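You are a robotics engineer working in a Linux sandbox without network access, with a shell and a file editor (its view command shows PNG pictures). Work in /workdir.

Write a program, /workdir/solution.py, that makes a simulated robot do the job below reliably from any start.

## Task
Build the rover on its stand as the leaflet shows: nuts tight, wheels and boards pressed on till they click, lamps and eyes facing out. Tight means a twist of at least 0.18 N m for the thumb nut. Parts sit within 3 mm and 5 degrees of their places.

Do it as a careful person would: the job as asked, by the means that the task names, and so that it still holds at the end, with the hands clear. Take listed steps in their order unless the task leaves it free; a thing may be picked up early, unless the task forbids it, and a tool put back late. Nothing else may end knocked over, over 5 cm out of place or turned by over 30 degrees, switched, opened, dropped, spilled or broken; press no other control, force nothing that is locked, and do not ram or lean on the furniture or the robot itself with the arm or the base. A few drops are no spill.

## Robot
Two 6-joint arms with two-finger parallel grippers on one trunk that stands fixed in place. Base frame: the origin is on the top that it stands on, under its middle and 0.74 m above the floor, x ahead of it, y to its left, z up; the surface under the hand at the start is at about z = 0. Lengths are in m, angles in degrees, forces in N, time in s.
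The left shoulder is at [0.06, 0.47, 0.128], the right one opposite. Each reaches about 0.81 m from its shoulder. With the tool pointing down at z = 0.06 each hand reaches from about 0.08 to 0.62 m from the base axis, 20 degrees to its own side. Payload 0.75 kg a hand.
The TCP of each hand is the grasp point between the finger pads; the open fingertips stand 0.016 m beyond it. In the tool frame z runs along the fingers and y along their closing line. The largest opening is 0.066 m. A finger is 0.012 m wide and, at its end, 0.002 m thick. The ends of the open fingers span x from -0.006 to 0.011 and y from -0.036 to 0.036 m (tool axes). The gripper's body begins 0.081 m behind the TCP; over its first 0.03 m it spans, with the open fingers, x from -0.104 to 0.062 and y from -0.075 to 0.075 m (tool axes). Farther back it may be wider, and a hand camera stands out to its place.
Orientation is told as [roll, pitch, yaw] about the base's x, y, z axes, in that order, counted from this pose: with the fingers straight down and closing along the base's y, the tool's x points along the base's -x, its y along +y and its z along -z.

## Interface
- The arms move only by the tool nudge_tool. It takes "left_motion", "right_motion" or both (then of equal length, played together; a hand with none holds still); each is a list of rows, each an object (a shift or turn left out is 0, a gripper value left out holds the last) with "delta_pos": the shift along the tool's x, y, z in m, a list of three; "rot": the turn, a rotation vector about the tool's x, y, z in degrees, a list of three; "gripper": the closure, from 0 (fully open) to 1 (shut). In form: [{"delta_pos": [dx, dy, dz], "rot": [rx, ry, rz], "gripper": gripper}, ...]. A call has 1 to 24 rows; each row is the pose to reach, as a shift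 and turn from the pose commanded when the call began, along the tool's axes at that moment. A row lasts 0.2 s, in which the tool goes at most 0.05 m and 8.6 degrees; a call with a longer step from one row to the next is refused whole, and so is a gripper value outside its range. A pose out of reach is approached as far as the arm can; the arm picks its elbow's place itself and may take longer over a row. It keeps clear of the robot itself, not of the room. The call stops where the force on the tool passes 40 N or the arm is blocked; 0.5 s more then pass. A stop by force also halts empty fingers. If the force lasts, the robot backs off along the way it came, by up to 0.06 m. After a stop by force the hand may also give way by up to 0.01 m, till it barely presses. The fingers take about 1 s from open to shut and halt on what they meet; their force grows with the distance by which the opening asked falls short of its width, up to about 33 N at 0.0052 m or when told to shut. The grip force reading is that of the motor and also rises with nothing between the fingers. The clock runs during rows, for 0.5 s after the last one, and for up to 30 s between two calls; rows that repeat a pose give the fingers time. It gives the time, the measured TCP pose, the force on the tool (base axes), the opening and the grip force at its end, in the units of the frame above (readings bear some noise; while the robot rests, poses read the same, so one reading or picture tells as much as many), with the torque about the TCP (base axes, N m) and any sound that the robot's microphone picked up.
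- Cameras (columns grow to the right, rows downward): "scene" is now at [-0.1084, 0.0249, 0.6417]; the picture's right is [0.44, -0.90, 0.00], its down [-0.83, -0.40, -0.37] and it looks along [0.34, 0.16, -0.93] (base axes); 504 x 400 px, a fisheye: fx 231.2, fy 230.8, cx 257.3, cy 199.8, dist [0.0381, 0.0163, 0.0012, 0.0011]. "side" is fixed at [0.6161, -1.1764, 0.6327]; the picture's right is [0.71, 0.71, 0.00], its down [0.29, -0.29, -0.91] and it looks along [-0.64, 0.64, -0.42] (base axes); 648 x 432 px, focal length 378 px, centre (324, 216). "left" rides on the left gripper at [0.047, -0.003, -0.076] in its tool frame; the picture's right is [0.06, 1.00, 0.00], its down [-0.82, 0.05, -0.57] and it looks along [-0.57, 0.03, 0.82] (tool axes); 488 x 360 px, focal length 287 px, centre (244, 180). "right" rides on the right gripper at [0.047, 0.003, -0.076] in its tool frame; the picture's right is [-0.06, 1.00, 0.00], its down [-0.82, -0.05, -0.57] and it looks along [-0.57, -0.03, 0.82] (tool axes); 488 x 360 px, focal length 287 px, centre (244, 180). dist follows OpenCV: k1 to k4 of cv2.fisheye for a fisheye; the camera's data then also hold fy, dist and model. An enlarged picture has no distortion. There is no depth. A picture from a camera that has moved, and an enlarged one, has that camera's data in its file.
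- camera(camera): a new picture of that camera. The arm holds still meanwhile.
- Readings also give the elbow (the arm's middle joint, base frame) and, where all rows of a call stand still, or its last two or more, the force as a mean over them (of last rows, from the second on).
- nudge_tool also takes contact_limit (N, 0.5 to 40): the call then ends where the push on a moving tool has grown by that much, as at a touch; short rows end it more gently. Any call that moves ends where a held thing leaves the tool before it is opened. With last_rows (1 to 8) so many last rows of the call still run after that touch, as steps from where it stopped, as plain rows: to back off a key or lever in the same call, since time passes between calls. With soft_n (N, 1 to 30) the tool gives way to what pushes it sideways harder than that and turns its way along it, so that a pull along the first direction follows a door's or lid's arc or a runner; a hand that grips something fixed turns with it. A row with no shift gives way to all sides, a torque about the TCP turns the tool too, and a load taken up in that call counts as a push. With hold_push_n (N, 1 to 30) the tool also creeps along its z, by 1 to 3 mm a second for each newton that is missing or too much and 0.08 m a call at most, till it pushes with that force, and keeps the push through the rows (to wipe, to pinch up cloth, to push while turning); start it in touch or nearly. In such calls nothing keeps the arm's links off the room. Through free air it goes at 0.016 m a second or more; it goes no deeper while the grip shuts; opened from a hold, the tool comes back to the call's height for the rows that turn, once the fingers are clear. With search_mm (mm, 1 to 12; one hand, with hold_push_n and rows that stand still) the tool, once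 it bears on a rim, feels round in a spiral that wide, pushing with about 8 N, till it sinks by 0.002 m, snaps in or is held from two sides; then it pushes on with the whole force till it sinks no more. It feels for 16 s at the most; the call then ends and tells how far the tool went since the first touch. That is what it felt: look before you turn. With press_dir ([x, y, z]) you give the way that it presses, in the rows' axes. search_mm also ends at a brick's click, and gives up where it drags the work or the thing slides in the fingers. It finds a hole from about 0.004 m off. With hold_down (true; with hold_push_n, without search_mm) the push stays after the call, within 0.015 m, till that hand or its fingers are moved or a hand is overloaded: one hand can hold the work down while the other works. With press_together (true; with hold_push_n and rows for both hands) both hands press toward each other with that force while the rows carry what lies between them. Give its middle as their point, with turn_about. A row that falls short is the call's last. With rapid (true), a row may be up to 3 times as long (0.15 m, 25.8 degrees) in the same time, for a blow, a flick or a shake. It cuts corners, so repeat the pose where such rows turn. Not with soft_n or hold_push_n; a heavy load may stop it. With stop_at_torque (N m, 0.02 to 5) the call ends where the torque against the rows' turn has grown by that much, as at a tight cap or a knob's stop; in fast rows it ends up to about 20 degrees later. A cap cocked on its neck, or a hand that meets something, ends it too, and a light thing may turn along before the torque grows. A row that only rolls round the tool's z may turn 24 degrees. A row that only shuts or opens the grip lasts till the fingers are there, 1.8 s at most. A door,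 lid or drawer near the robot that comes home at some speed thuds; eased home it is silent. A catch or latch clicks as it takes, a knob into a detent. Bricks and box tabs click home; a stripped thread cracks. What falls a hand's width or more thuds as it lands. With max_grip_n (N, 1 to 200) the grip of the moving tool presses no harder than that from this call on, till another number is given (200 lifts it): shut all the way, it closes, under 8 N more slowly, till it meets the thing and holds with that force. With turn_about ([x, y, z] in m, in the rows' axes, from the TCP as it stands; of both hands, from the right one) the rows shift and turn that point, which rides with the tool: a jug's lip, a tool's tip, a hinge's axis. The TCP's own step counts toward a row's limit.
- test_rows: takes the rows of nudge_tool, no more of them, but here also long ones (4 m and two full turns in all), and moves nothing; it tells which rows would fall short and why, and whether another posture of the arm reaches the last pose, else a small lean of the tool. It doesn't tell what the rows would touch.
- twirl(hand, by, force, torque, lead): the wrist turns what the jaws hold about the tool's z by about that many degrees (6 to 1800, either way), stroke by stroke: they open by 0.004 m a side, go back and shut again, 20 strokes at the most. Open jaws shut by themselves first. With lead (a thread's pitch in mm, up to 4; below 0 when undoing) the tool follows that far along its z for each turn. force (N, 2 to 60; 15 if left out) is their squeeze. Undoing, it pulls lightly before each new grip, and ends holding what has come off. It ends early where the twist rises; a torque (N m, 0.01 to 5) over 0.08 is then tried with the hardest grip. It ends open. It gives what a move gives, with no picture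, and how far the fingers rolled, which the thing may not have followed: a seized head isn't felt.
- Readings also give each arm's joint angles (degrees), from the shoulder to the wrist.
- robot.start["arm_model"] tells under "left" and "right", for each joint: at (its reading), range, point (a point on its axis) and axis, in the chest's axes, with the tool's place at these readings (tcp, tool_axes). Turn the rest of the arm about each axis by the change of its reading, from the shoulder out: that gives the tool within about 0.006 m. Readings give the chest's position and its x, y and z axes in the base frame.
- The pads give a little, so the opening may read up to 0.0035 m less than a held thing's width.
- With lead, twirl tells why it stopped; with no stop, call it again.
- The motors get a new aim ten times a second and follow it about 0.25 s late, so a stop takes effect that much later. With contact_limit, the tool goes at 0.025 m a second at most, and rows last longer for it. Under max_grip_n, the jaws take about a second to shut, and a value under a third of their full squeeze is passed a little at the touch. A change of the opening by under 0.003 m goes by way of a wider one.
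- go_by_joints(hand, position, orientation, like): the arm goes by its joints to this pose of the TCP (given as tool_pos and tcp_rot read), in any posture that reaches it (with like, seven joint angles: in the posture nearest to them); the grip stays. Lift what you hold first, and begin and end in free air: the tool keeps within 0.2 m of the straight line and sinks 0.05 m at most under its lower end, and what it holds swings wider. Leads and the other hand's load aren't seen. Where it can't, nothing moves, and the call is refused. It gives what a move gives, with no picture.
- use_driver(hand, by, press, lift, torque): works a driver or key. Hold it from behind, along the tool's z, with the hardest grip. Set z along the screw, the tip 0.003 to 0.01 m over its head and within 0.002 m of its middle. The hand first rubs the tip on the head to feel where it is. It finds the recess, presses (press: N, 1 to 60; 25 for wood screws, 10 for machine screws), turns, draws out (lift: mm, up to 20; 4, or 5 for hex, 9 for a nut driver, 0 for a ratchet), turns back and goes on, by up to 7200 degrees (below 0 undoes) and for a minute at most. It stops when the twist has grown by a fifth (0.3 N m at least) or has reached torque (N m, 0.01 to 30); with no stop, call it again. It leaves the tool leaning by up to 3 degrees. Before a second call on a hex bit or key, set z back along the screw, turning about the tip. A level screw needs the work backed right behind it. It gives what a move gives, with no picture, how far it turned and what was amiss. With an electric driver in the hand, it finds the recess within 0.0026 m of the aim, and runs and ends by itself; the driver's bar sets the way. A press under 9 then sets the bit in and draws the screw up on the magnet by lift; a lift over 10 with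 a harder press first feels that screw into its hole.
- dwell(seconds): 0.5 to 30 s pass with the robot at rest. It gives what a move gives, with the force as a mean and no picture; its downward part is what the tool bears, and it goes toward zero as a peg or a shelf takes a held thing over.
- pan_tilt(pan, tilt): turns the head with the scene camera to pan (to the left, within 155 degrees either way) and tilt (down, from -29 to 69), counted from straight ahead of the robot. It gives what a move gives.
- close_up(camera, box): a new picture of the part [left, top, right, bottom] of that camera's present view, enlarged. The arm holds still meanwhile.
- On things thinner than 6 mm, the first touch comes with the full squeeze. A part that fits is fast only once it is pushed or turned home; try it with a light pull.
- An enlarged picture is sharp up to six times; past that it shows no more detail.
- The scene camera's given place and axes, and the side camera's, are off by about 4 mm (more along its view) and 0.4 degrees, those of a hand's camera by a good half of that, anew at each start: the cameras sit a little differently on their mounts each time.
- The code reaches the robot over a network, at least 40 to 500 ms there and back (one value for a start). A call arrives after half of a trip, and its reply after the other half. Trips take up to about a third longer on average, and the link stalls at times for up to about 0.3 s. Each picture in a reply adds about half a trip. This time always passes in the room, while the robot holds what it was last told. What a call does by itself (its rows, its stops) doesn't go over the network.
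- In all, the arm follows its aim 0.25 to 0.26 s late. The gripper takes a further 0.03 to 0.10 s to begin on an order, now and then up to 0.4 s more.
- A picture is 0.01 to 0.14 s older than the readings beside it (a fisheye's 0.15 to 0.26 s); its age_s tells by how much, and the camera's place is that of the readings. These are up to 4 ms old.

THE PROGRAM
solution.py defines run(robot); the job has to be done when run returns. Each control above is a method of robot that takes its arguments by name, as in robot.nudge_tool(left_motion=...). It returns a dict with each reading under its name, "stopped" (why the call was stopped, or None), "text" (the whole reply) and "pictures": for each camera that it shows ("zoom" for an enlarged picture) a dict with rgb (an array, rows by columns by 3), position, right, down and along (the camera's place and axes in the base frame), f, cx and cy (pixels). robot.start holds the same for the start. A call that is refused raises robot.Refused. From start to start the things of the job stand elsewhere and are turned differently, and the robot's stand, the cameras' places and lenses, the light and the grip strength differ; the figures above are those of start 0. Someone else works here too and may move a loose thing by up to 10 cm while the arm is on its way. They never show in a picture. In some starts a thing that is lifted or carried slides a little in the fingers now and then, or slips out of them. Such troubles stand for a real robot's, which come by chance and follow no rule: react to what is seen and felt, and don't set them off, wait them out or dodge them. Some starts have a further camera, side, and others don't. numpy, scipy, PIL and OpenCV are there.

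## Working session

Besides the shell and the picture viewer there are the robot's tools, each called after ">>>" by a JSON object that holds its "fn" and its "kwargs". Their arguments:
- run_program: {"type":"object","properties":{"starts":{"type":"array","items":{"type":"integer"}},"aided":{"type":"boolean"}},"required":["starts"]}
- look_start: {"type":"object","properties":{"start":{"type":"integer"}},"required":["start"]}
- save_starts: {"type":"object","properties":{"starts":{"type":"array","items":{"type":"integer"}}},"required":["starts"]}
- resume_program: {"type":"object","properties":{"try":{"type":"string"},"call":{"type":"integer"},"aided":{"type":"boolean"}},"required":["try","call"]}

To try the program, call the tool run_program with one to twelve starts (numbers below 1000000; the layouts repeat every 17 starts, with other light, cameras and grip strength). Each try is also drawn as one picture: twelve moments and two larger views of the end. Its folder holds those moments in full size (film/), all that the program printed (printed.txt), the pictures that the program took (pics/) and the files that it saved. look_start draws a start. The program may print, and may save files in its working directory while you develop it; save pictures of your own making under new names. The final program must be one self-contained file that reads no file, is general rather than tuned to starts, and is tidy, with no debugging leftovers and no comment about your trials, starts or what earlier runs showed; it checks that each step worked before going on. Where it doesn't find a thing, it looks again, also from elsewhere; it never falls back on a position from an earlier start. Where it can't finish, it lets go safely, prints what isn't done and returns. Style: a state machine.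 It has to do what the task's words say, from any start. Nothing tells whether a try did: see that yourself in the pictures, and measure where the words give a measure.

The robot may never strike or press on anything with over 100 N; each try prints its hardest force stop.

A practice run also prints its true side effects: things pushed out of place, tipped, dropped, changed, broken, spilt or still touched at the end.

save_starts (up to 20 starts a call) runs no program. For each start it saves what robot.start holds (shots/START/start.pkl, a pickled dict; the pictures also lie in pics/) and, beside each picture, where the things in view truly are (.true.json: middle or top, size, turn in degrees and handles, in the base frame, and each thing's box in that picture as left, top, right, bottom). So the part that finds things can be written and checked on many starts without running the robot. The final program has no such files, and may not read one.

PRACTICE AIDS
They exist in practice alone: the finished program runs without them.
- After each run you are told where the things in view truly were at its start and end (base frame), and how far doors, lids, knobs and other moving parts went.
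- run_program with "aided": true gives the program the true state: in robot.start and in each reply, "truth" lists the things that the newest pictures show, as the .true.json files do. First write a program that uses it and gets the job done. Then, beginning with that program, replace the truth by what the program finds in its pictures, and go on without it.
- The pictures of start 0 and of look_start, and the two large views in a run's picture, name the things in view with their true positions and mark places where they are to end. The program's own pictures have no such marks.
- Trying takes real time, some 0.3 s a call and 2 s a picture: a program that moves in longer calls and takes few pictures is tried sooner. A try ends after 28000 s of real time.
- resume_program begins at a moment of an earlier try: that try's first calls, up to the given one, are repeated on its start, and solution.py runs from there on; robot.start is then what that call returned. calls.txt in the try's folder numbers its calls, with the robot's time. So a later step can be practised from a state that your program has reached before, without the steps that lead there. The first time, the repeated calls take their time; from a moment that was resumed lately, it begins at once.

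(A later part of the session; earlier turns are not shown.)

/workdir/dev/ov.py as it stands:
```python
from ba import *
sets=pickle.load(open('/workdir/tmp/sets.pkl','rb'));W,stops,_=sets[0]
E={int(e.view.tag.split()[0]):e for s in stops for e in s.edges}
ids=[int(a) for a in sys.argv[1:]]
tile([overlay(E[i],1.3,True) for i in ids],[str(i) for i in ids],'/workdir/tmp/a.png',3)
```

```bash
cd /workdir && cat src/f_bench.py src/g_leaflet.py
```

```text
# ---------------------------------------------------------------- the bench

FLAT = np.array([1, 1, 0, 0, 0, 1.0])  # the ways in which a resting thing can move


def fisheye_pixel(picture, point):
    x, y, z = carry(inv(camera_pose(picture)), point)
    angle = np.arctan2(np.hypot(x, y), z)
    radius = angle * (1 + picture['dist'] @ angle ** np.array([2, 4, 6, 8])) / np.hypot(x, y)
    return np.array([picture['cx'] + picture['f'] * radius * x, picture['cy'] + picture['fy'] * radius * y])


def grid(x, y, z, pitch):
    xs, ys = np.meshgrid(np.arange(x[0], x[1], pitch), np.arange(y[0], y[1], pitch), indexing='ij')
    return np.stack([xs, ys, np.full_like(xs, z)], axis=-1)


class Bench:
    """What stands where, as the cameras tell it."""

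    AREA = (-140.0, 420.0), (-520.0, 520.0)

    def __init__(self, link, arms):
        self.link, self.arms = link, arms
        self.table = Body('table', shape=Shape(Solid((-100, 600), (-600, 600), (-200, 0), WOOD, weight=0), spacing=50))
        self.head = Body('scene')
        self.stand = Body('stand', shape=stand_shape())
        self.trays, self.parts = [], {}
        for name, (shape, parts) in PACKING.items():
            self.trays.append(Body(name, shape=shape))
            self.parts.update({key: Body(key, self.trays[-1], place, form) for key, (form, place) in parts.items()})
        self.things = [self.stand, *self.trays, *self.parts.values()]

    def group(self, base):
        return [thing for thing in self.things if thing.rides_on(base)]

    def site_of(self, thing):
        return next(site for site in [self.stand, *self.trays] if thing.rides_on(site))

    def overview(self):
        """Enlarged pictures from the head that cover the bench."""
        wide = self.link.call('camera', camera='scene')['pictures']['scene']
        views = []
        for y in (270, 0, -270):
            middle = fisheye_pixel(wide, (120, y, 0))
            box = [int(v) for v in (*(middle - 66), *(middle + 66))]
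            picture = self.link.call('close_up', camera='scene', box=box)['pictures']['zoom']
            views.append(View(picture, Body('zoom', self.head, inv(camera_pose(wide)) @ camera_pose(picture))))
        return views, camera_pose(wide)

    def plan(self, views, height, pitch):
        """The bench as a map of the plane at `height`."""
        points = grid(*self.AREA, height, pitch)
        image, best = np.zeros(points.shape, np.float32) + WOOD, np.full(points.shape[:2], np.inf)
        for view in views:
            pixels = view.project(points)[0]
            off_centre = np.abs(pixels - view.centre).max(-1)
            better = view.contains(pixels, 0) & (off_centre < best)
            blurred = cv2.GaussianBlur(view.smooth, (0, 0), 0.4 * pitch)
            image[better], best[better] = view.sample(pixels, blurred)[better], off_centre[better]
        return image.astype(np.float32)

    def portrait(self, base, height, pitch):
        """How `base` and what rides on it would look on that map: colours, mask and corner."""
        group, eye = self.group(base), self.head.pose[:3, 3]
        corners = np.vstack([carry(body.pose, body.shape.box()) for body in group])
        lo, hi = corners.min(0) - 4 * pitch, corners.max(0) + 4 * pitch
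        points = grid((lo[0], hi[0]), (lo[1], hi[1]), height, pitch)
        _, which, _, colour = cast(group, eye, unit(points.reshape(-1, 3) - eye))
        covered = (which >= 0).reshape(points.shape[:2])
        colour = np.where(covered[..., None], np.nan_to_num(colour, nan=120).reshape(points.shape), WOOD)
        mask = cv2.dilate(covered.astype(np.uint8), np.ones((7, 7), np.uint8))
        return cv2.GaussianBlur(colour.astype(np.float32), (0, 0), 0.7), mask, lo[:2]

    def sweep(self, base, image, headings, height, pitch):
        """Set `base` to the place and heading at which it looks most like the map."""
        first, best = base.pose, (-np.inf, base.pose)
        for angle in headings:
            base.pose = shift(*first[:3, 3]) @ turn(z=angle) @ shift(*-first[:3, 3]) @ first
            colour, mask, corner = self.portrait(base, height, pitch)
            score = np.nan_to_num(cv2.matchTemplate(tints(image), tints(colour), cv2.TM_CCOEFF_NORMED, mask=mask),
                                  posinf=0)
            at = np.array(np.unravel_index(score.argmax(), score.shape)) * pitch + np.array(self.AREA)[:, 0]
            if score.max() > best[0]:
                best = score.max(), shift(*(at - corner)) @ base.pose
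        base.pose = best[1]
        return best[0]

    def blank(self, image, base, height, pitch):
        """Paint a thing that is already found out of the map."""
        points = carry(inv(base.pose), grid(*self.AREA, height, pitch))
        inside = np.all((points[..., :2] > base.shape.lo[:2] - 5) & (points[..., :2] < base.shape.hi[:2] + 5), axis=-1)
        ring = cv2.dilate(inside.astype(np.uint8), np.ones((9, 9), np.uint8)).astype(bool) & ~inside
        image[inside] = np.median(image[ring], axis=0)

    def survey(self):
        """Find both trays and the stand. Tells whether all three are sure."""
        views, self.head.pose = self.overview()
        image = self.plan(views, 8, 4.0)
        for base, half_turn in zip([*self.trays, self.stand], (180, 180, 90)):
            base.pose = shift(*np.mean(self.AREA, axis=1))
            self.sweep(base, image, np.arange(-half_turn, half_turn, 9), 8, 4.0)
            self.sweep(base, image, np.arange(-6, 7, 2), 8, 4.0)
            self.blank(image, base, 8, 4.0)
            Fit(views, self.group(base), [self.table, *self.group(base)], {base: FLAT * 5}, (8, 4))
        free = {self.head: [4, 4, 6, 0.4, 0.4, 0.4], **{base: FLAT * 50 for base in [*self.trays, self.stand]}}
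        fit = Fit(views, self.things, [self.table, *self.things], free, (5, 3))
        return fit

    def refind(self, site):
        """Find a tray or the stand anew from the head."""
        views = self.overview()[0]
        image = self.plan(views, 8, 4.0)
        for other in [self.stand, *self.trays]:
            if other is not site:
                self.blank(image, other, 8, 4.0)
        self.sweep(site, image, np.arange(-40, 41, 8), 8, 4.0)
        self.sweep(site, image, np.arange(-6, 7, 2), 8, 4.0)
        fit = Fit(views, self.group(site), self.scene(), {site: FLAT * 5}, (8, 4, 3))
        for arm in self.arms:
            if site in arm.sites:
                arm.sites[site].unsettle(site.pose[:3, 3], 3, 1)
        return fit

    def scene(self):
        return [self.table, *self.things, *(finger for arm in self.arms for finger in arm.fingers)]

    def views(self, arm, point=None, zoom=2.2):
        """A picture from a hand's camera, and an enlarged one around `point`."""
        wide = self.link.call('camera', camera=arm.side)['pictures'][arm.side]
        views = [View(wide, arm.camera)]
        if point is not None:
            half = (views[0].centre + 0.5) / zoom
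            middle = np.clip(views[0].project(point)[0], half, half * (2 * zoom - 1))
            box = [int(v) for v in (*(middle - half), *(middle + half))]
            picture = self.link.call('close_up', camera=arm.side, box=box)['pictures']['zoom']
            views.append(View(picture, Body('zoom', arm.camera, inv(camera_pose(wide)) @ camera_pose(picture))))
        return views

    def locate(self, views, bodies, mover, doubt, guesses, slide, good=0.72):
        """Fit `mover` from each guess in turn till one is good, and keep the best."""
        first, scene, best = mover.local, self.scene(), None
        for guess in guesses:
            mover.local = first @ guess
            fit = Fit(views[:1], bodies, scene, {mover: doubt}, (12, 6, 4) if slide > 20 else (6, 4), slide)
            if best is None or fit.match()[0] > best[0]:
                best = fit.match()[0], mover.local
            if best[0] > good:
                break
        mover.local = best[1]
        return Fit(views, bodies, scene, {mover: doubt}, (5, 3))

    def locate_hand(self, arm, views):
        """Correct where a hand is from what its camera sees of its site."""
        doubt = 1.3 * arm.calibration.doubt(arm.joints) + [0.3, 0.3, 0.1, 0.03, 0.03, 0.1]
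        guesses = [twist(doubt * [0, 0, up, 0, 0, round]) for up in (0, 0.6, -0.6) for round in (0, 0.8, -0.8)]
        sure = doubt[:3].max() < 1.5
        fit = self.locate(views, self.group(arm.site), arm.hand, doubt, guesses[:1] if sure else guesses,
                          0 if sure else np.clip(4 * doubt[:3].max(), 10, 50))
        share, seen = fit.match()
        if share > 0.5:
            arm.calibration.learn(arm.joints, arm.hand.pose, 3 * fit.covariance)
        arm.note(arm.reply)
        return share > 0.5 or seen < 40

    def locate_camera(self, arm, views):
        """Correct how a camera sits on its hand from the open fingers in its pictures."""
        arm.set_opening(Arm.OPEN + 0.15)
        Fit(views[:1], arm.fingers, arm.fingers, {arm.camera: [3, 3, 3, 0.01, 0.01, 0.2]}, (14, 8, 4), slide=20)
        return Fit(views, arm.fingers, arm.fingers, {arm.camera: [3, 3, 3, 0.05, 0.05, 0.2]}, (6, 4, 3)).match()[0] > 0.6

    def locate_part(self, part, views, doubt, slide=10):
        """Correct where a part is. Gives the share of its edges that were met."""
        return self.locate(views, [part], part, np.array(doubt, float), [np.eye(4)], slide).match()[0]

    def room(self, arm, pose, opening, but=None):
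        """The room that a hand would have at a pose, leaving one part out."""
        pieces = [(arm.hand.shape, pose)]
        pieces += [(finger.shape, pose @ shift(y=s * opening / 2)) for finger, s in zip(arm.fingers, (1, -1))]
        return min(thing.shape.gap(shape, inv(thing.pose) @ place)
                   for thing in [self.table, *self.things] if thing is not but for shape, place in pieces)

    def travel_height(self, arm, goal):
        """How high the fingertips must go to pass over all things on the way to a pose."""
        way = np.linspace(arm.hand.pose[:2, 3], goal[:2, 3], 12)
        top, hang = 0.0, 0.0
        for thing in self.things:
            corners = carry(thing.pose, thing.shape.box())
            if thing.rides_on(arm.hand):
                there = carry(goal @ inv(arm.hand.pose), corners)
                hang = max(0, arm.hand.pose[2, 3] - corners[:, 2].min(), goal[2, 3] - there[:, 2].min())
                hang += 0.1 * norm(thing.shape.hi - thing.shape.lo)
            elif np.linalg.norm(way[:, None] - corners[:, :2], axis=-1).min() < 110:
                top = max(top, corners[:, 2].max())
        return top + hang + 20


def tints(image):
    """Brightness and two colour differences, which count for more."""
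    return image @ np.array([[0.33, 1, 0.75], [0.33, -1, 0.75], [0.33, 0, -1.5]], np.float32)


# ---------------------------------------------------------------- the leaflet

@dataclass
class Grip:
    """A way to hold a part: the pads meet it at `point`, `width` apart, with the hand turned
    by `yaw` and the fingertips `depth` beyond the point."""

    point: tuple
    yaw: float
    width: float
    depth: float

    def pose(self, spin=0.0, tilt=0.0):
        return shift(*self.point) @ turn(z=self.yaw + spin) @ turn(y=tilt) @ shift(z=-self.depth)


@dataclass
class Step:
    """`part` goes to `seat` on `base`, along `way` in its own axes; it first meets its
    lead-in `entry` before it is home, and is then left, pressed or screwed."""

    part: str
    base: str
    seat: np.ndarray
    entry: float
    grips: tuple
    finish: str = 'leave'
    spins: tuple = (0,)  # turns about its z that leave the part as it is
    way: tuple = (0, 0, -1)


ROUND = tuple(range(0, 360, 45))
MOTOR_GRIPS = (Grip((-1, 0, 16), 0, 18.8, 4.5),)
WHEEL_GRIPS = (Grip((0, 0, 0), 90, 59.6, 6),)
SPACER_GRIPS = (Grip((0, 0, 20), 0, 15.9, 7),)
NUT_GRIPS = (Grip((-0.8, 0, 10), 0, 26, 3),)
SMALL_BOARD_GRIPS = (Grip((0, 0, 6), 0, 21.7, 3.5), Grip((0, 0, 6), 90, 15.7, 3.5))
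BAR_GRIPS = (Grip((-1.5, 0, 11), 0, 51.6, 4), Grip((0, 0, 12), 90, 6.3, 4))

LEAFLET = (
    Step('chassis', 'stand', shift(z=31), 8, (Grip((-8, 0, 12), 0, 41, 6),)),
    Step('right motor', 'chassis', shift(9, -30, 3), 15.2, MOTOR_GRIPS),
    Step('left motor', 'chassis', shift(9, 30, 3), 15.2, MOTOR_GRIPS),
    Step('right wheel', 'right motor', shift(-21, -27, 11.2), 7.3, WHEEL_GRIPS, 'press', way=(0, 1, 0)),
    Step('left wheel', 'left motor', shift(-21, 27, 11.2) @ turn(z=180), 7.3, WHEEL_GRIPS, 'press', way=(0, 1, 0)),
    Step('rear spacer', 'chassis', shift(54, 0, 3), 48, SPACER_GRIPS, spins=ROUND),
    Step('front spacer', 'chassis', shift(-54, 0, 3), 48, SPACER_GRIPS, spins=ROUND),
    Step('battery', 'chassis', shift(z=3), 15.2, (Grip((0, 0, 20), 90, 57.4, 5), Grip((0, 0, 26), 0, 33.6, 2.5)),
         spins=(0, 180)),
    Step('deck', 'chassis', shift(z=37), 14, (Grip((-5, 0, 4), 0, 59.8, 5),)),
    Step('rear nut', 'chassis', shift(54, 0, 40), 11, NUT_GRIPS, 'screw', ROUND),
    Step('front nut', 'chassis', shift(-54, 0, 40), 11, NUT_GRIPS, 'screw', ROUND),
    Step('computer', 'deck', shift(z=3), 5.8, (Grip((0, 0, 8), 0, 29.6, 2.5), Grip((0, 0, 6), 90, 59.6, 3.5)), 'press'),
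    Step('green board', 'computer', shift(z=11), 4.3, (Grip((0, 0, 5), 0, 29.6, 3), Grip((0, 0, 6), 90, 60, 3)), 'press'),
    Step('purple board', 'green board', shift(18, 0, 9.8), 4.9, SMALL_BOARD_GRIPS, 'press'),
    Step('blue board', 'green board', shift(-18, 0, 9.8), 4.9, SMALL_BOARD_GRIPS, 'press'),
    Step('left light bar', 'deck', shift(0, 24.3, 3) @ turn(z=-90), 4.6, BAR_GRIPS),
    Step('right light bar', 'deck', shift(0, -24.3, 3) @ turn(z=90), 4.6, BAR_GRIPS),
    Step('range finder', 'deck', shift(-76, 0, 3), 6.7, (Grip((0, 0, 14), 0, 43.8, 5), Grip((-3.5, 12, 18), 90, 15, 3))),
)
```

```bash
cd /workdir && cat src/h_job.py
```

```text
# ---------------------------------------------------------------- the job

class SiteLost(Trouble):
    """The hand's camera does not show the tray or the stand where it was."""


class PartLost(Trouble):
    """The part is not where it was."""


@dataclass
class Plan:
    """How one part is moved: by which arm and grip, and to which pose on which base."""

    arm: Arm
    grip: Grip
    hold: np.ndarray  # the hand in the part's frame
    base: Body
    seat: np.ndarray
    final: bool  # False where the part is only set down to be taken anew


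class Job:
    """The state machine. Each state does one thing, checks it, and names the next state."""

    def __init__(self, robot):
        self.link = Link(robot)
        self.arms = [Arm(self.link, 'left'), Arm(self.link, 'right')]
        self.bench = Bench(self.link, self.arms)
        self.todo = list(LEAFLET)
        self.arm, self.plan, self.held, self.troubles = self.arms[1], None, None, 0
        self.state = 'survey'

    def run(self):
        while self.state:
            try:
                self.state = getattr(self, self.state)()
            except SiteLost as trouble:
                self.trouble, self.troubles = trouble, self.troubles + 1
                if self.troubles > 4:
                    raise
                self.state = 'retreat'

    @property
    def step(self):
        return self.todo[0]

    @property
    def part(self):
        return self.bench.parts[self.step.part]

    # States

    def survey(self):
        self.link.call('pan_tilt', pan=0, tilt=68)
        for arm in self.arms:
            arm.reset_aim()
            arm.travel(self.home(arm), 150, Arm.OPEN)
            if not self.bench.locate_camera(arm, self.bench.views(arm, arm.hand.pose[:3, 3], 2.0)):
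                raise Trouble('the fingers are not seen')
        self.bench.survey()
        return 'choose'

    def choose(self):
        if not self.todo:
            return 'finish'
        step = self.step
        arm = min(self.arms, key=lambda arm: norm(arm.chain.points[0, :2] - self.part.pose[:2, 3]))
        if arm is not self.arm:
            self.park()
            self.arm = arm
        if self.unknown_sites():
            return 'acquaint'
        base = self.bench.parts.get(step.base, self.bench.stand)
        self.plan = self.find_plan(arm, base, [step.seat @ turn(z=spin) for spin in step.spins], True)
        if not self.plan:
            tray = self.bench.trays[self.arms.index(arm)]
            self.plan = self.find_plan(arm, tray, [shift(20, -50, TRAY_FLOOR)], False)
        if not self.plan:
            raise Trouble('no grip reaches it')
        return 'approach'

    def acquaint(self):
        arm, site = self.arm, self.unknown_sites()[0]
        arm.work_at(site)
        if site is self.bench.stand:
            self.go(site.pose @ shift(-25, 0, 125))
            self.look()
            self.go(shift(z=max(58, self.bench.travel_height(arm, site.pose))) @ site.pose @ shift(-25))
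        else:
            self.go(shift(150, np.sign(site.pose[1, 3]) * 235, 140))
        self.look()
        arm.known.add(site)
        return 'choose'

    def approach(self):
        arm, part = self.arm, self.part
        arm.work_at(self.bench.site_of(part))
        self.go(shift(z=42) @ part.pose @ self.plan.hold, Arm.OPEN)
        if self.bench.locate_part(part, self.look(part), [2, 2, 0.3, 0.2, 0.2, 3]) < 0.5:
            raise PartLost('it is not where it was')
        return 'take'

    def take(self):
        arm, part, grip = self.arm, self.part, self.plan.grip
        goal = part.pose @ self.plan.hold
        top = min(carry(part.pose, part.shape.box())[:, 2].max(), goal[2, 3] + 20)
        above = shift(z=top + 5 - goal[2, 3]) @ goal
        arm.move(above, opening=min(Arm.OPEN, grip.width + 16))
        self.bench.locate_part(part, self.look(), [0.7, 0.7, 0.1, 0.1, 0.1, 1], 0)
        goal = part.pose @ self.plan.hold
        self.settle(shift(z=top + 5 - goal[2, 3]) @ goal, 1.2, 4)
        arm.move(goal, 4)
        self.settle(goal, 1.2, 1.0)
        arm.grip(0, max_grip_n=200)
        slip = untwist(inv(arm.hand.pose) @ part.pose @ self.plan.hold)
        part.attach(arm.hand)
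        part.local = self.held = twist(slip * [1, 0, 1, 0, 1, 0]) @ inv(self.plan.hold)
        if abs(arm.opening - grip.width + 1.2) > 3:
            raise PartLost(f'the fingers closed to {arm.opening:.1f} mm')
        arm.move(shift(z=16) @ arm.hand.pose, 3)
        self.check_hold(self.look(part))
        return 'bring'

    def bring(self):
        self.arm.work_at(self.bench.site_of(self.plan.base))
        gate = self.hand_at(self.entry() + 5)
        aside = shift(-25, 30) if self.step.part in ('chassis', 'deck') else shift()
        self.go(shift(z=30 if self.way()[2] > -0.5 else 18) @ gate @ aside)
        self.check_hold(self.look(self.part))
        return 'insert'

    def insert(self):
        arm, entry = self.arm, self.entry()
        self.link.sounds.clear()
        for attempt in range(4):
            arm.move(self.hand_at(entry + 5), 6)
            self.check_hold(self.look(self.part))
            self.settle(self.hand_at(entry + 3), 0.7, 3, self.way())
            arm.move(self.hand_at(max(entry - 9, -3)), 1.5, free=False)
            self.check_hold(self.look(self.part))
            if self.short() > max(entry - 3, 1.5) and not self.link.sounds and attempt:
                way = (arm.hand.pose @ inv(TCP_TO_HAND))[:3, :3].T @ self.way()
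                arm.note(self.link.call('nudge_tool', **{arm.side + '_motion': [{}] * 3}, hold_push_n=9, search_mm=3, press_dir=way.tolist()))
                arm.aim = arm.joints + arm.drag(arm.joints)[0]
                self.check_hold(self.look(self.part))
            if self.short() < max(entry - 3, 1.5) or self.link.sounds:
                break
        else:
            raise Trouble('it does not go in')
        if self.plan.final and self.step.finish != 'leave':
            return self.step.finish
        for _ in range(2):
            if self.short() > 1.0:
                arm.move(self.hand_at(-2), 4, free=False)
                self.check_hold(self.look(self.part))
        return 'release'

    def press(self):
        for beyond in (1.5, 3, 4.5, -6, 1.5, 3, 5) if self.way()[2] > -0.5 else (5, 9, 14, -7, 4, 9, 15):
            if self.link.sounds[-1:] == ['snap']:
                return 'release'
            self.arm.move(self.hand_at(-beyond), 1.5, free=False)
            self.check_hold(self.look(self.part))
        raise Trouble('it does not click')

    def screw(self):
        arm, nut = self.arm, self.part
        nut.attach(self.plan.base)
        nut.local = self.plan.seat
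        wrist = arm.joints[5]
        middle = np.clip(-wrist, -60, 60)
        high = arm.hand.pose[2, 3] - self.seat()[2, 3]
        arm.roll(self.stroke(0, middle - 90, high - 1), 0, max_grip_n=10)
        here = middle - 90
        for count in range(60):
            first, last, high = (middle + 90, middle - 90, 11.5) if count < 8 else (30, -30, 5.5)
            if count == 8:
                arm.roll(self.stroke(here, 0, 11.5), 34)
                self.look()
                here = 0
            arm.roll(self.stroke(here, first, high), 34 if count < 8 else 32)
            here = last
            try:
                arm.roll(self.stroke(first, last, high), 0, max_grip_n=10, **({} if count < 8 else {'stop_at_torque': 0.12}))
            except Stopped:
                break
            if abs((arm.aim - arm.joints)[5]) > 2:
                break
        return 'tighten'

    def tighten(self):
        arm = self.arm
        arm.roll(self.stroke(heading(inv(self.seat() @ self.plan.hold) @ arm.hand.pose), 25, 5.5), 32)
        arm.grip(0, max_grip_n=200)
        for angle in range(23, -30, -2):
            arm.roll(self.stroke(angle + 2, angle, 5.5), 0)
            if abs(arm.reply[arm.side + '_wrist_torque'][2]) > 0.4:
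                break
        return 'release'

    def release(self):
        arm, part, plan = self.arm, self.part, self.plan
        arm.relax()
        part.attach(plan.base)
        part.local = plan.seat
        arm.grip(min(Arm.OPEN, plan.grip.width + 7))
        top = min(carry(part.pose, part.shape.box())[:, 2].max(), arm.hand.pose[2, 3] + 30)
        arm.move(shift(z=top + 8 - arm.hand.pose[2, 3]) @ arm.hand.pose, 4)
        arm.reset_aim()
        return 'inspect'

    def inspect(self):
        part = self.part
        self.go(shift(z=42) @ self.seat() @ self.plan.hold, Arm.OPEN)
        self.bench.locate_part(part, self.look(part), [1, 1, 0.1, 0.1, 0.1, 2])
        if self.plan.final:
            self.todo.pop(0)
        return 'choose'

    def retreat(self):
        arm, part = self.arm, self.part
        holding = part.rides_on(arm.hand)
        if holding and norm((self.seat() - part.pose)[:3, 3]) < self.entry() + 2:
            arm.move(self.hand_at(self.entry() + 5), 3)
        self.park()
        self.bench.refind(arm.site)
        if holding:
            return 'bring'
        return 'inspect' if part.rides_on(self.bench.stand) else 'choose'

    def finish(self):
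        self.park()

    # Helpers of the states

    @staticmethod
    def home(arm):
        return shift(340, np.sign(arm.chain.points[0, 1]) * 380, 190)

    def park(self):
        self.go(self.home(self.arm))

    def unknown_sites(self):
        return [site for site in (self.bench.site_of(self.part), self.bench.stand) if site not in self.arm.known]

    def go(self, goal, opening=None):
        arm = self.arm
        if norm((goal - arm.hand.pose)[:2, 3]) < 6 and norm(untwist(inv(goal) @ arm.hand.pose)[3:]) < 5:
            arm.move(arm.leaned(goal), opening=opening)
        else:
            arm.travel(goal, self.bench.travel_height(arm, goal), opening)

    def look(self, part=None):
        point = None if part is None else carry(part.pose, (part.shape.lo + part.shape.hi) / 2)
        size = 0 if part is None else norm(part.shape.hi - part.shape.lo)
        views = self.bench.views(self.arm, None if size > 120 else point, 2.6 if size < 45 else 1.9)
        if not self.bench.locate_hand(self.arm, views):
            raise SiteLost('the hand does not see what it should')
        return views

    def check_hold(self, views, slack=1.0):
        """Measure how the part sits in the fingers."""
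        axes = self.part.local[:3, :3] ** 2
        doubt = slack * np.r_[np.array([0.7, 0.4, 0.15]) @ axes, np.array([0.2, 0.5, 0.5]) @ axes]
        self.part.local = self.held
        if self.bench.locate_part(self.part, views, doubt, 0) < 0.3:
            raise PartLost('it is not seen in the fingers')

    def settle(self, goal, across, along, way=(0, 0, 1), tries=6):
        """Move to a pose again and again till the hand is near enough, across and along a way."""
        arm = self.arm
        for _ in range(tries):
            miss = goal[:3, 3] - arm.hand.pose[:3, 3]
            turned = norm(untwist(inv(goal) @ arm.hand.pose)[3:])
            if norm(np.cross(miss, way)) < across and abs(dot(miss, way)) < along and turned < 0.8:
                break
            arm.move(goal, 2)

    def stroke(self, first, last, height):
        """The hand's poses for a turn round a post, at a height over the nut's seat."""
        hold = shift(z=height - self.plan.hold[2, 3]) @ self.plan.hold
        return [self.seat() @ turn(z=angle) @ hold for angle in np.linspace(first, last, 2 + int(abs(last - first) / 22))[1:]]

    def entry(self):
        return self.step.entry if self.plan.final else 0.0

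    def seat(self):
        return self.plan.base.pose @ self.plan.seat

    def way(self):
        return self.seat()[:3, :3] @ self.step.way

    def short(self):
        """How far the part still has to go."""
        return dot(self.seat()[:3, 3] - self.part.pose[:3, 3], self.way())

    def hand_at(self, short):
        """Where the hand is when the part in it is this far from home."""
        return shift(*-short * self.way()) @ self.seat() @ inv(self.part.local)

    def find_plan(self, arm, base, seats, final):
        step, part, options = self.step, self.part, []
        for rank, grip in enumerate(step.grips):
            holds = ([turn(z=spin) @ grip.pose() for spin in step.spins] if step.finish == 'screw' else
                     [grip.pose(spin, tilt) for spin in sorted({0, 180, *step.spins}) for tilt in (0, 10, -10, 20, -20, 30, -30)])
            for hold in holds:
                for seat in seats:
                    ends = part.pose @ hold, base.pose @ seat @ hold
                    cost = 3 * rank + sum(lean(pose) / 10 + abs(heading(pose)) / 90 for pose in ends)
                    options.append((cost, ends, Plan(arm, grip, hold, base, seat, final)))
        for _, (first, last), plan in sorted(options, key=lambda option: option[0]):
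            before = shift(*(base.pose @ plan.seat)[:3, :3] @ step.way * -(step.entry + 4)) @ last
            if (all(arm.reaches(pose) for pose in (first, shift(z=22) @ first, last, before))
                    and self.bench.room(arm, first, min(Arm.OPEN, plan.grip.width + 16), part) > 0.7
                    and self.bench.room(arm, last, min(Arm.OPEN, plan.grip.width + 7), part) > 0.7
                    and arm.clears_body(first) and arm.clears_body(last)):
                return plan
        return None


def run(robot):
    Job(robot).run()
```

```bash
cd /workdir && cat dev/harness.py; cat solution.py; cat tools/lg.py tools/st.sh tools/ov.py tools/sub.py tools/fr.py; ls runs | tail -30
```

```text
# development wrapper: logs states, moves and fits; saves overlays and checkpoints for resume_program
import lib,traceback
from lib import *
G=type('G',(),dict(n=0,clock=0.,robot=None,job=None,k=0,f=None,truth=None))
def say(*a):
    if G.f is None: G.f=open('log.txt','a')
    print(f'{G.n:4d} {G.clock:6.0f}',*[' '.join(str(x).split()) for x in a],file=G.f,flush=True)
SKIP=('left_','right_','clock','chest','head pan','left joints','right joints','truth')
def wrapper(): return W
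class Wrap:
    def __reduce__(s): return (wrapper,())
    def __getattr__(s,n):
        if n.startswith('__'): raise AttributeError(n)
        if n in('start','Refused'): return getattr(G.robot,n)
        def f(**k):
            G.n+=1
            try: r=getattr(G.robot,n)(**k)
            except G.robot.Refused as e: say('!! refused',n,e);raise
            G.clock=r.get('clock',G.clock)
            if r.get('truth'): G.truth=r['truth']
            if n not in('camera','close_up','test_rows') or 'heard' in r['text']:
                t=[l for l in r['text'].split('\n') if l and not l.startswith(SKIP) and l!='every row is in reach']
                if t: say('  >>',n,' | '.join(t)[:600])
            return r
        return f
W=Wrap()
def hook(cls,name,after):
    old=getattr(cls,name)
    def new(self,*a,**k):
        pre=after(self,None,a,k,True);r=old(self,*a,**k);after(self,(r,pre),a,k,False);return r
    setattr(cls,name,new)
def h_locate(B,r,a,k,before):
    views,bodies,mover=a[:3]
    if before: return mover.local
    fit,first=r;J=G.job;G.k+=1;extra=''
    if J.todo and J.plan and mover is J.part:
        e=untwist(inv(J.seat())@mover.pose);extra=f'| seat {e.round(1)}' if norm(e[:3])<100 else ''
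        if mover.parent is J.arm.hand: extra+=f' hold {untwist(mover.local@J.plan.hold).round(1)}'
    say(f'  fit#{G.k}',mover.name,untwist(inv(first)@mover.local).round(1),'m %.2f/%d'%fit.match(),extra)
    for i,v in enumerate(views):
        if not hasattr(v,'im'): v.im=gam(v.rgb);v.file=f'ov/{G.n-len(views)+1+i:04d}_{J.step.part.replace(" ","-") if J.todo else "end"}_{J.state}.jpg'
    for e in fit.edges:
        for p,b in zip(e.view.project(e.world())[0],e.misses(2.)[1]):
            cv2.circle(e.view.im,tuple((p*16).astype(int).tolist()),11,((0,255,0) if len(bodies)>1 else (0,220,255)) if b>.35 else (255,0,255),-1,cv2.LINE_AA,4)
    for v in views: cv2.imwrite(v.file,v.im[:,:,::-1] if v.camera.rides_on(B.head) else v.im[::-1,::-1,::-1],[1,92])
def h_move(A,r,a,k,before):
    if not before: say('  move',A.side[0],'to',a[0][:3,3].round(),'miss',untwist(inv(a[0])@A.hand.pose).round(1),'F',np.round(A.reply[A.side+'_ft_force']))
def h_push(A,r,a,k,before):
    if before: return A.hand.pose
    say('  push',np.round(a[0]),'went',untwist(inv(r[1])@A.hand.pose).round(1),'F',np.round(A.reply[A.side+'_ft_force']))
def h_grip(A,r,a,k,before):
    if before: return A.hand.pose
    say('  grip',a[0],'->',round(A.opening,1),A.reply[A.side+'_finger_force'],'went',untwist(inv(r[1])@A.hand.pose).round(1))
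def h_follow(A,r,a,k,before):
    if before: return A.joints,A.aim,A.trim
    pickle.dump(dict(n=G.n,side=A.side,state=G.job.state,part=G.job.todo and G.job.step.part,before=r[1],postures=np.array(a[0]),aim=A.aim,joints=A.joints,F=A.reply[A.side+'_ft_force'],T=A.reply[A.side+'_wrist_torque'],k=k),open('moves.pkl','ab'))
hook(Arm,'follow',h_follow)
_roll=Arm.roll
def roll(a,poses,opening,**k):
    try: _roll(a,poses,opening,**k)
    finally:
        J=G.job;say('  roll','%.1f'%heading(inv(J.seat()@J.plan.hold)@a.hand.pose),'lag',(a.aim-a.joints)[5].round(2),'nut',carry(inv(a.hand.pose)@J.seat(),[0,0,0]).round(1),'T',a.reply[a.side+'_wrist_torque'][2],round(a.opening,1))
Arm.roll=roll
def _ti(s,*a):
    Exception.__init__(s,*a);say('!! trouble',type(s).__name__,*a)
Trouble.__init__=_ti
def h_refind(B,r,a,k,before):
    if not before: say('  refind',a[0].name,a[0].pose[:3,3].round(1),round(heading(a[0].pose),1),'m %.2f/%d'%r[0].match())
hook(Bench,'refind',h_refind)
hook(Bench,'locate',h_locate);hook(Arm,'move',h_move);hook(Arm,'travel',h_move);hook(Arm,'push',h_push);hook(Arm,'grip',h_grip)
def setstate(J,s):
    J.__dict__['state']=s
    if G.job is not J: return
    say('==',s,J.step.part if J.todo else '',f'yaw {heading(J.part.pose@J.plan.hold):.0f}>{heading(J.seat()@J.plan.hold):.0f} tilt {lean(J.plan.hold):.0f} w {J.plan.grip.width} final {J.plan.final}' if s=='approach' else '')
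    pickle.dump(J,open(f'ck/{G.n:04d}.pkl','wb'))
    if G.stop and G.stop(J): raise SystemError('stop')
Job.state=property(lambda J:J.__dict__['state'],setstate)
_views=Bench.views
def views(B,arm,*a,**k):
    V=_views(B,arm,*a,**k)
    pickle.dump((arm.side,[(cv2.imencode('.png',v.rgb)[1],v.f,v.centre,v.camera.local) for v in V],{b.name:(b.parent and b.parent.name,b.local) for b in B.things},arm.hand.pose,arm.opening,arm.calibration.doubt(arm.joints),G.job.state,G.job.todo and G.job.step.part,G.truth,arm.site and arm.site.name,arm.joints,arm.calibration.state),open(f'raw/{G.n:04d}.pkl','wb'))
    return V
Bench.views=views
SH={}
for nm,(sh,ps) in PACKING.items(): SH[nm]=sh;SH.update({k:v[0] for k,v in ps.items()})
def getshape(k): return SH.get(k)
Shape.__reduce__=lambda s:(getshape,(next((k for k,v in SH.items() if v is s),None),))
def go(robot,resume=None,prep=None,stop=None):
    G.robot=robot;G.stop=stop;t0=time.time()
    for d in('ov','ck','raw'): os.makedirs(d,exist_ok=True)
    if resume:
        J=pickle.load(open(resume,'rb'));G.n=int(resume[-8:-4]);F=Bench(W,J.arms);J.bench.stand.shape=F.stand.shape;J.bench.table.shape=F.table.shape
        J.todo=[s for t in J.todo for s in LEAFLET if s.part==t.part]
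        for a in J.arms:
            a.hand.shape=GRIPPER_BODY
            for f,s in zip(a.fingers,(1,-1)): f.shape=finger_shape(s)
    else: J=Job(W)
    G.job=J
    try:
        if prep: prep(J)
        J.run()
    except Exception as e:
        say('!!',repr(e));G.f.write(traceback.format_exc())
        try:
            W.dwell(seconds=2);r=W.camera(camera='scene');pickle.dump((r,W.camera(camera=J.arm.side)),open('end.pkl','wb'))
        except Exception: pass
        print('FAILED',J.state,J.todo and J.step.part,repr(e))
    print(f'real {time.time()-t0:.0f} left {len(J.todo)}')
import sys,os
sys.path.insert(0,'/workdir/dev')
import harness
def run(robot): harness.go(robot)
# usage: lg.py RUN from to [regex]  compact log
import sys,re
a,b=int(sys.argv[2]),int(sys.argv[3]);pat=sys.argv[4] if len(sys.argv)>4 else ''
for l in open(f'/workdir/runs/{sys.argv[1]}/log.txt'):
    m=re.match(r' *(\d+) +(\d+) (.*)',l)
    if m and a<=int(m[1])<=b and re.search(pat,l):
        t=re.sub(r'fit#\d+ ','',m[3]);t=re.sub(r'-0\.(?=[ \]])','0',t);t=re.sub(r'(\d)\.(?=[ \]])',r'\1',t);t=re.sub(r'(?<![\d])0\.(\d)',r'.\1',t);t=t.replace('[ ','[').replace(' ]',']');t=re.sub(r'(left|right) hand \[','H[',t);t=re.sub(r'move . to \[\S+ \S+ (\S+)\] miss',r'mv z\1',t)
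        print(m[1],t)
# usage: st.sh RUN 'state part' ncalls [grep -v pattern]
n=$(grep -m1 "== $2" /workdir/runs/$1/log.txt | awk '{print $1}')
python3 /workdir/tools/lg.py $1 $n $((n+$3)) | grep -v -E "${4:-XXXX}" | sed -E 's/([a-z]) \[[^]]*\] m /\1 m /' | cut -c1-${5:-125}
# usage: ov.py RUN regex|a-b [cols] [scale] [step]  -> tmp/a.png
import sys,glob,re,os,numpy as np
from PIL import Image
from show import tile
F=[]
for run,pat in (x.split(':') for x in sys.argv[1].split('+')):
    fs=sorted(glob.glob(f'/workdir/runs/{run}/ov/*.jpg'));m=re.fullmatch(r'(\d+)-(\d+)',pat);num=lambda f:int(os.path.basename(f)[:4])
    F+=[f for f in fs if (int(m[1])<=num(f)<=int(m[2]) if m else num(f) in map(int,pat.split(',')) if re.fullmatch(r'[\d,]+',pat) else re.search(pat,os.path.basename(f)))]
a=sys.argv[2:]+[None]*3;F=F[::int(a[2] or 1)][:24]
tile([np.array(Image.open(f)) for f in F],[f.split('/')[-3][9:]+' '+os.path.basename(f)[:-4] for f in F],'/workdir/tmp/a.png',int(a[0] or 4),float(a[1] or .8))
def sub(p,*pairs):
    p='/workdir/'+p;s=open(p).read()
    for a,b in pairs:
        assert a in s,(p,a);s=s.replace(a,b)
    open(p,'w').write(s)
def between(p,a,b,new):
    p='/workdir/'+p;s=open(p).read();i=s.index(a);j=s.index(b,i+1) if b else len(s);open(p,'w').write(s[:i]+new+s[j:])
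import sys; sys.path.insert(0,'/workdir/dev')
from base import *
np.set_printoptions(precision=2,suppress=True,linewidth=200)
for n,d in enumerate(sys.argv[1:]):
    K,q0,out=pickle.load(open(d+'/fr.pkl','rb'))
    print('ik-vs-read joints std',np.std([np.degrees(o[4])-np.array(o[5]['right_joint angles'])[[0,1,3,4,5,6]] for o in out],0),np.mean([np.degrees(o[4])-np.array(o[5]['right_joint angles'])[[0,1,3,4,5,6]] for o in out],0))
    for tag in dict.fromkeys(o[0] for o in out):
        S=[o for o in out if o[0]==tag][1:]
        e=np.degrees([o[4]-o[1] for o in S]);p=np.array([(o[3]-K.fk(o[1]))[:3,3] for o in S])*1e3
        print(tag,'q',e.mean(0),e.std(0),'p',p.mean(0),p.std(0))
    if n==0:
      S=[o for o in out if o[0] in('ramp','dwell')]
      for j in range(6):
        if S: print(j,' '.join('%.2f'%np.degrees(o[4]-q0)[j] for o in S))
008_start4
008_start5
008_start6
008_start7
008_start8
008_start9
009_start0
009_start1
009_start2
010_start1
010_start2
010_start6
011_start0
011_start1
011_start2
011_start5
012_start0
012_start1
012_start2
012_start5
013_start0
014_start1
015_start1
016_start1
017_start3
017_start4
017_start5
017_start6
017_start7
017_start8
```

```bash
cd /workdir && for s in 5 6 7 8; do echo "--- $s"; grep -E "==|!!" runs/017_start$s/log.txt | grep -E "screw|tighten|!!|choose" | cut -c1-110 | awk '{printf "%s; ", $0}' | sed 's/  */ /g'; echo; done
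```

```text
--- 5
 13 8 == choose chassis ; 16 17 == choose chassis ; 20 22 == choose chassis ; 43 51 == choose right motor ; 46 59 == choose right motor ; 50 64 == choose right motor ; 81 94 == choose left motor ; 112 125 == choose right wheel ; 160 172 == choose left wheel ; 187 203 !! trouble SiteLost the hand does not see what it should; 202 222 !! trouble SiteLost the hand does not see what it should; 221 245 !! trouble SiteLost the hand does not see what it should; 247 276 == choose rear spacer ; 280 315 == choose front spacer ; 314 350 == choose battery ; 350 390 == choose deck ; 374 419 == choose rear nut ; 398 442 == screw rear nut ; 439 541 !! trouble Stopped stopped in row 4 (left hand): the torque grew by the amount asked; the commande; 439 541 == tighten rear nut ; 465 568 == choose front nut ; 486 588 == screw front nut ; 527 684 !! trouble Stopped stopped in row 4 (left hand): the torque grew by the amount asked; the commande; 527 684 == tighten front nut ; 552 710 == choose computer ; 583 743 == choose green board ; 611 772 == choose purple board ; 616 777 !! trouble SiteLost the hand does not see what it should; 621 781 == choose purple board ; 626 786 !! trouble SiteLost the hand does not see what it should; 626 786 !! SiteLost('the hand does not see what it should'); 
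--- 6
 13 8 == choose chassis ; 16 16 == choose chassis ; 20 22 == choose chassis ; 44 50 == choose right motor ; 47 58 == choose right motor ; 51 63 == choose right motor ; 88 95 == choose left motor ; 122 126 == choose right wheel ; 161 164 == choose left wheel ; 208 207 == choose rear spacer ; 240 242 == choose front spacer ; 272 273 == choose battery ; 306 306 == choose deck ; 331 335 == choose rear nut ; 352 353 == screw rear nut ; 393 454 !! trouble Stopped stopped in row 4 (left hand): the torque grew by the amount asked; the commande; 393 454 == tighten rear nut ; 423 483 == choose front nut ; 446 504 == screw front nut ; 487 604 !! trouble Stopped stopped in row 4 (left hand): the torque grew by the amount asked; the commande; 487 604 == tighten front nut ; 523 639 == choose computer ; 573 692 == choose green board ; 615 728 !! trouble Trouble it does not click; 615 728 !! Trouble('it does not click'); 
--- 7
 13 10 == choose chassis ; 16 17 == choose chassis ; 20 22 == choose chassis ; 43 51 == choose right motor ; 46 59 == choose right motor ; 50 64 == choose right motor ; 81 90 == choose left motor ; 112 118 == choose right wheel ; 149 152 == choose left wheel ; 186 187 == choose rear spacer ; 219 223 == choose front spacer ; 250 254 == choose battery ; 285 290 == choose deck ; 311 321 == choose rear nut ; 335 344 == screw rear nut ; 354 405 !! trouble SiteLost the hand does not see what it should; 362 416 !! trouble SiteLost the hand does not see what it should; 370 427 !! trouble SiteLost the hand does not see what it should; 378 438 !! trouble SiteLost the hand does not see what it should; 386 448 !! trouble SiteLost the hand does not see what it should; 386 448 !! SiteLost('the hand does not see what it should'); 
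--- 8
 13 11 == choose chassis ; 16 21 == choose chassis ; 20 28 == choose chassis ; 44 65 == choose right motor ; 47 73 == choose right motor ; 51 80 == choose right motor ; 94 129 == choose left motor ; 126 168 == choose right wheel ; 162 213 == choose left wheel ; 211 272 == choose rear spacer ; 245 319 == choose front spacer ; 278 362 == choose battery ; 311 405 == choose deck ; 335 442 == choose rear nut ; 357 468 == screw rear nut ; 398 582 !! trouble Stopped stopped in row 4 (left hand): the torque grew by the amount asked; the commande; 398 582 == tighten rear nut ; 424 614 == choose front nut ; 446 640 == screw front nut ; 487 751 !! trouble Stopped stopped in row 4 (left hand): the torque grew by the amount asked; the commande; 487 751 == tighten front nut ; 512 781 == choose computer ; 556 837 == choose green board ; 602 893 !! trouble Trouble it does not click; 602 893 !! Trouble('it does not click'); 
```

```bash
cd /workdir && sh tools/st.sh 017_start7 'screw rear nut' 110 | cut -c1-150
```

```text
335 H[0 .2 0 0 -.1 -.1] m .92/102 
335 rear nut m .60/129 | seat [0 .1 6.5 -.3 -.1 -.1] hold [-.7 .1 .8 0 0 0]
335 == screw rear nut 
336 roll -149.5 lag -.62 nut [-.4 .6 -12.7] T .04 25.1
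337 roll 29.6 lag .23 nut [1.8 .8 -10.8] T .01 33.9
338 roll -149.7 lag -.56 nut [-2.2 .7 -10.1] T .05 23.4
339 roll 29.4 lag .56 nut [.2 .5 -6.6] T .0 34.4
340 roll -149.9 lag -.33 nut [-1.9 .2 -10.5] T .03 23.4
341 roll 29.7 lag .43 nut [-.8 .3 -7.2] T .02 34.3
342 roll -149.6 lag -.6 nut [-.5 -1.3 -14.1] T .02 23.6
343 roll 30.3 lag .94 nut [-13.2 .7 -13] T -.04 34.9
344 roll -149.5 lag -.51 nut [1 -.6 -16.3] T .02 .0
345 roll 29.7 lag .45 nut [-2.3 .4 -12] T -.07 33.9
346 roll -149.6 lag -.36 nut [.5 -.1 -13.7] T .01 .1
347 roll 29.6 lag .62 nut [-1.6 -.5 -9.7] T -.1 34.2
348 roll -149.8 lag -.33 nut [-.8 -.3 -14.8] T .01 .0
349 roll 29.5 lag .52 nut [0 .1 -9.8] T -.07 34.1
350 roll -149.9 lag -.22 nut [-.6 -.2 -15.2] T -.03 .1
351 roll 29.4 lag .64 nut [0 .2 -8.5] T -.05 33.7
352 roll -149.8 lag -.31 nut [-.5 -.1 -15.2] T -.03 .0
353 roll -.7 lag .23 nut [4.4 1.7 -12.7] T -.04 34.2
354 H[-.1 -.5 0 .1 .2 .2] m .25/143 
354 !! trouble SiteLost the hand does not see what it should
354 == retreat rear nut 
355 mv z190 [-.6 -1 .1 -.2 -.3 -.1] F [8 -3 3]
359 refind stand [184.1 6.2 0] -55.4 m .34/412
359 == inspect rear nut 
360 mv z120 [-.4 .5 -1.6 .2 0 .1] F [-5 16 -4]
362 H[3.5 3.4 -5.6 -.5 0 .2] m .43/354 
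362 !! trouble SiteLost the hand does not see what it should
362 == retreat rear nut 
363 mv z190 [-.6 -.4 .6 -.2 0 0] F [8 -3 2]
367 refind stand [187.5 2.8 0] -63.2 m .29/404
367 == inspect rear nut 
368 mv z120 [0 1.1 -2.6 .1 0 .3] F [-5 17 -5]
370 H[2.2 2 -.4 -.2 .3 .9] m .34/360 
370 !! trouble SiteLost the hand does not see what it should
370 == retreat rear nut 
371 mv z190 [-.8 -.1 .1 -.3 -.1 0] F [8 -3 1]
375 refind stand [187.8 3 0] -63.1 m .28/402
375 == inspect rear nut 
376 mv z120 [-.6 1.1 -1.5 .3 .3 .2] F [-5 17 -3]
378 H[2.2 2.2 -.8 -.1 .2 1] m .34/361 
378 !! trouble SiteLost the hand does not see what it should
378 == retreat rear nut 
379 mv z190 [-.9 .3 .4 -.1 .1 0] F [8 -3 2]
383 refind stand [184.7 4.9 0] -56.3 m .35/414
383 == inspect rear nut 
384 mv z120 [-.2 .8 -1.5 .1 0 .1] F [-5 16 -4]
386 H[5.8 1.5 -6.1 .5 0 -5.6] m .41/352 
386 !! trouble SiteLost the hand does not see what it should
386 !! SiteLost('the hand does not see what it should')
```

```bash
cd /workdir && ls runs/017_start7 && grep -nE "^ *34[1-4]\b" runs/017_start7/calls.txt | cut -c1-900; head -3 runs/017_start7/calls.txt | cut -c1-300
```

```text
calls.txt
ck
end.pkl
film
film.png
log.txt
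moves.pkl
ov
pics
printed.txt
raw
solution.py
341:341 361.3 s nudge_tool
342:342 364.7 s nudge_tool
343:343 367.6 s nudge_tool
344:344 372.3 s nudge_tool
1 1.4 s pan_tilt
2 2.2 s go_by_joints
3 6.2 s nudge_tool
```

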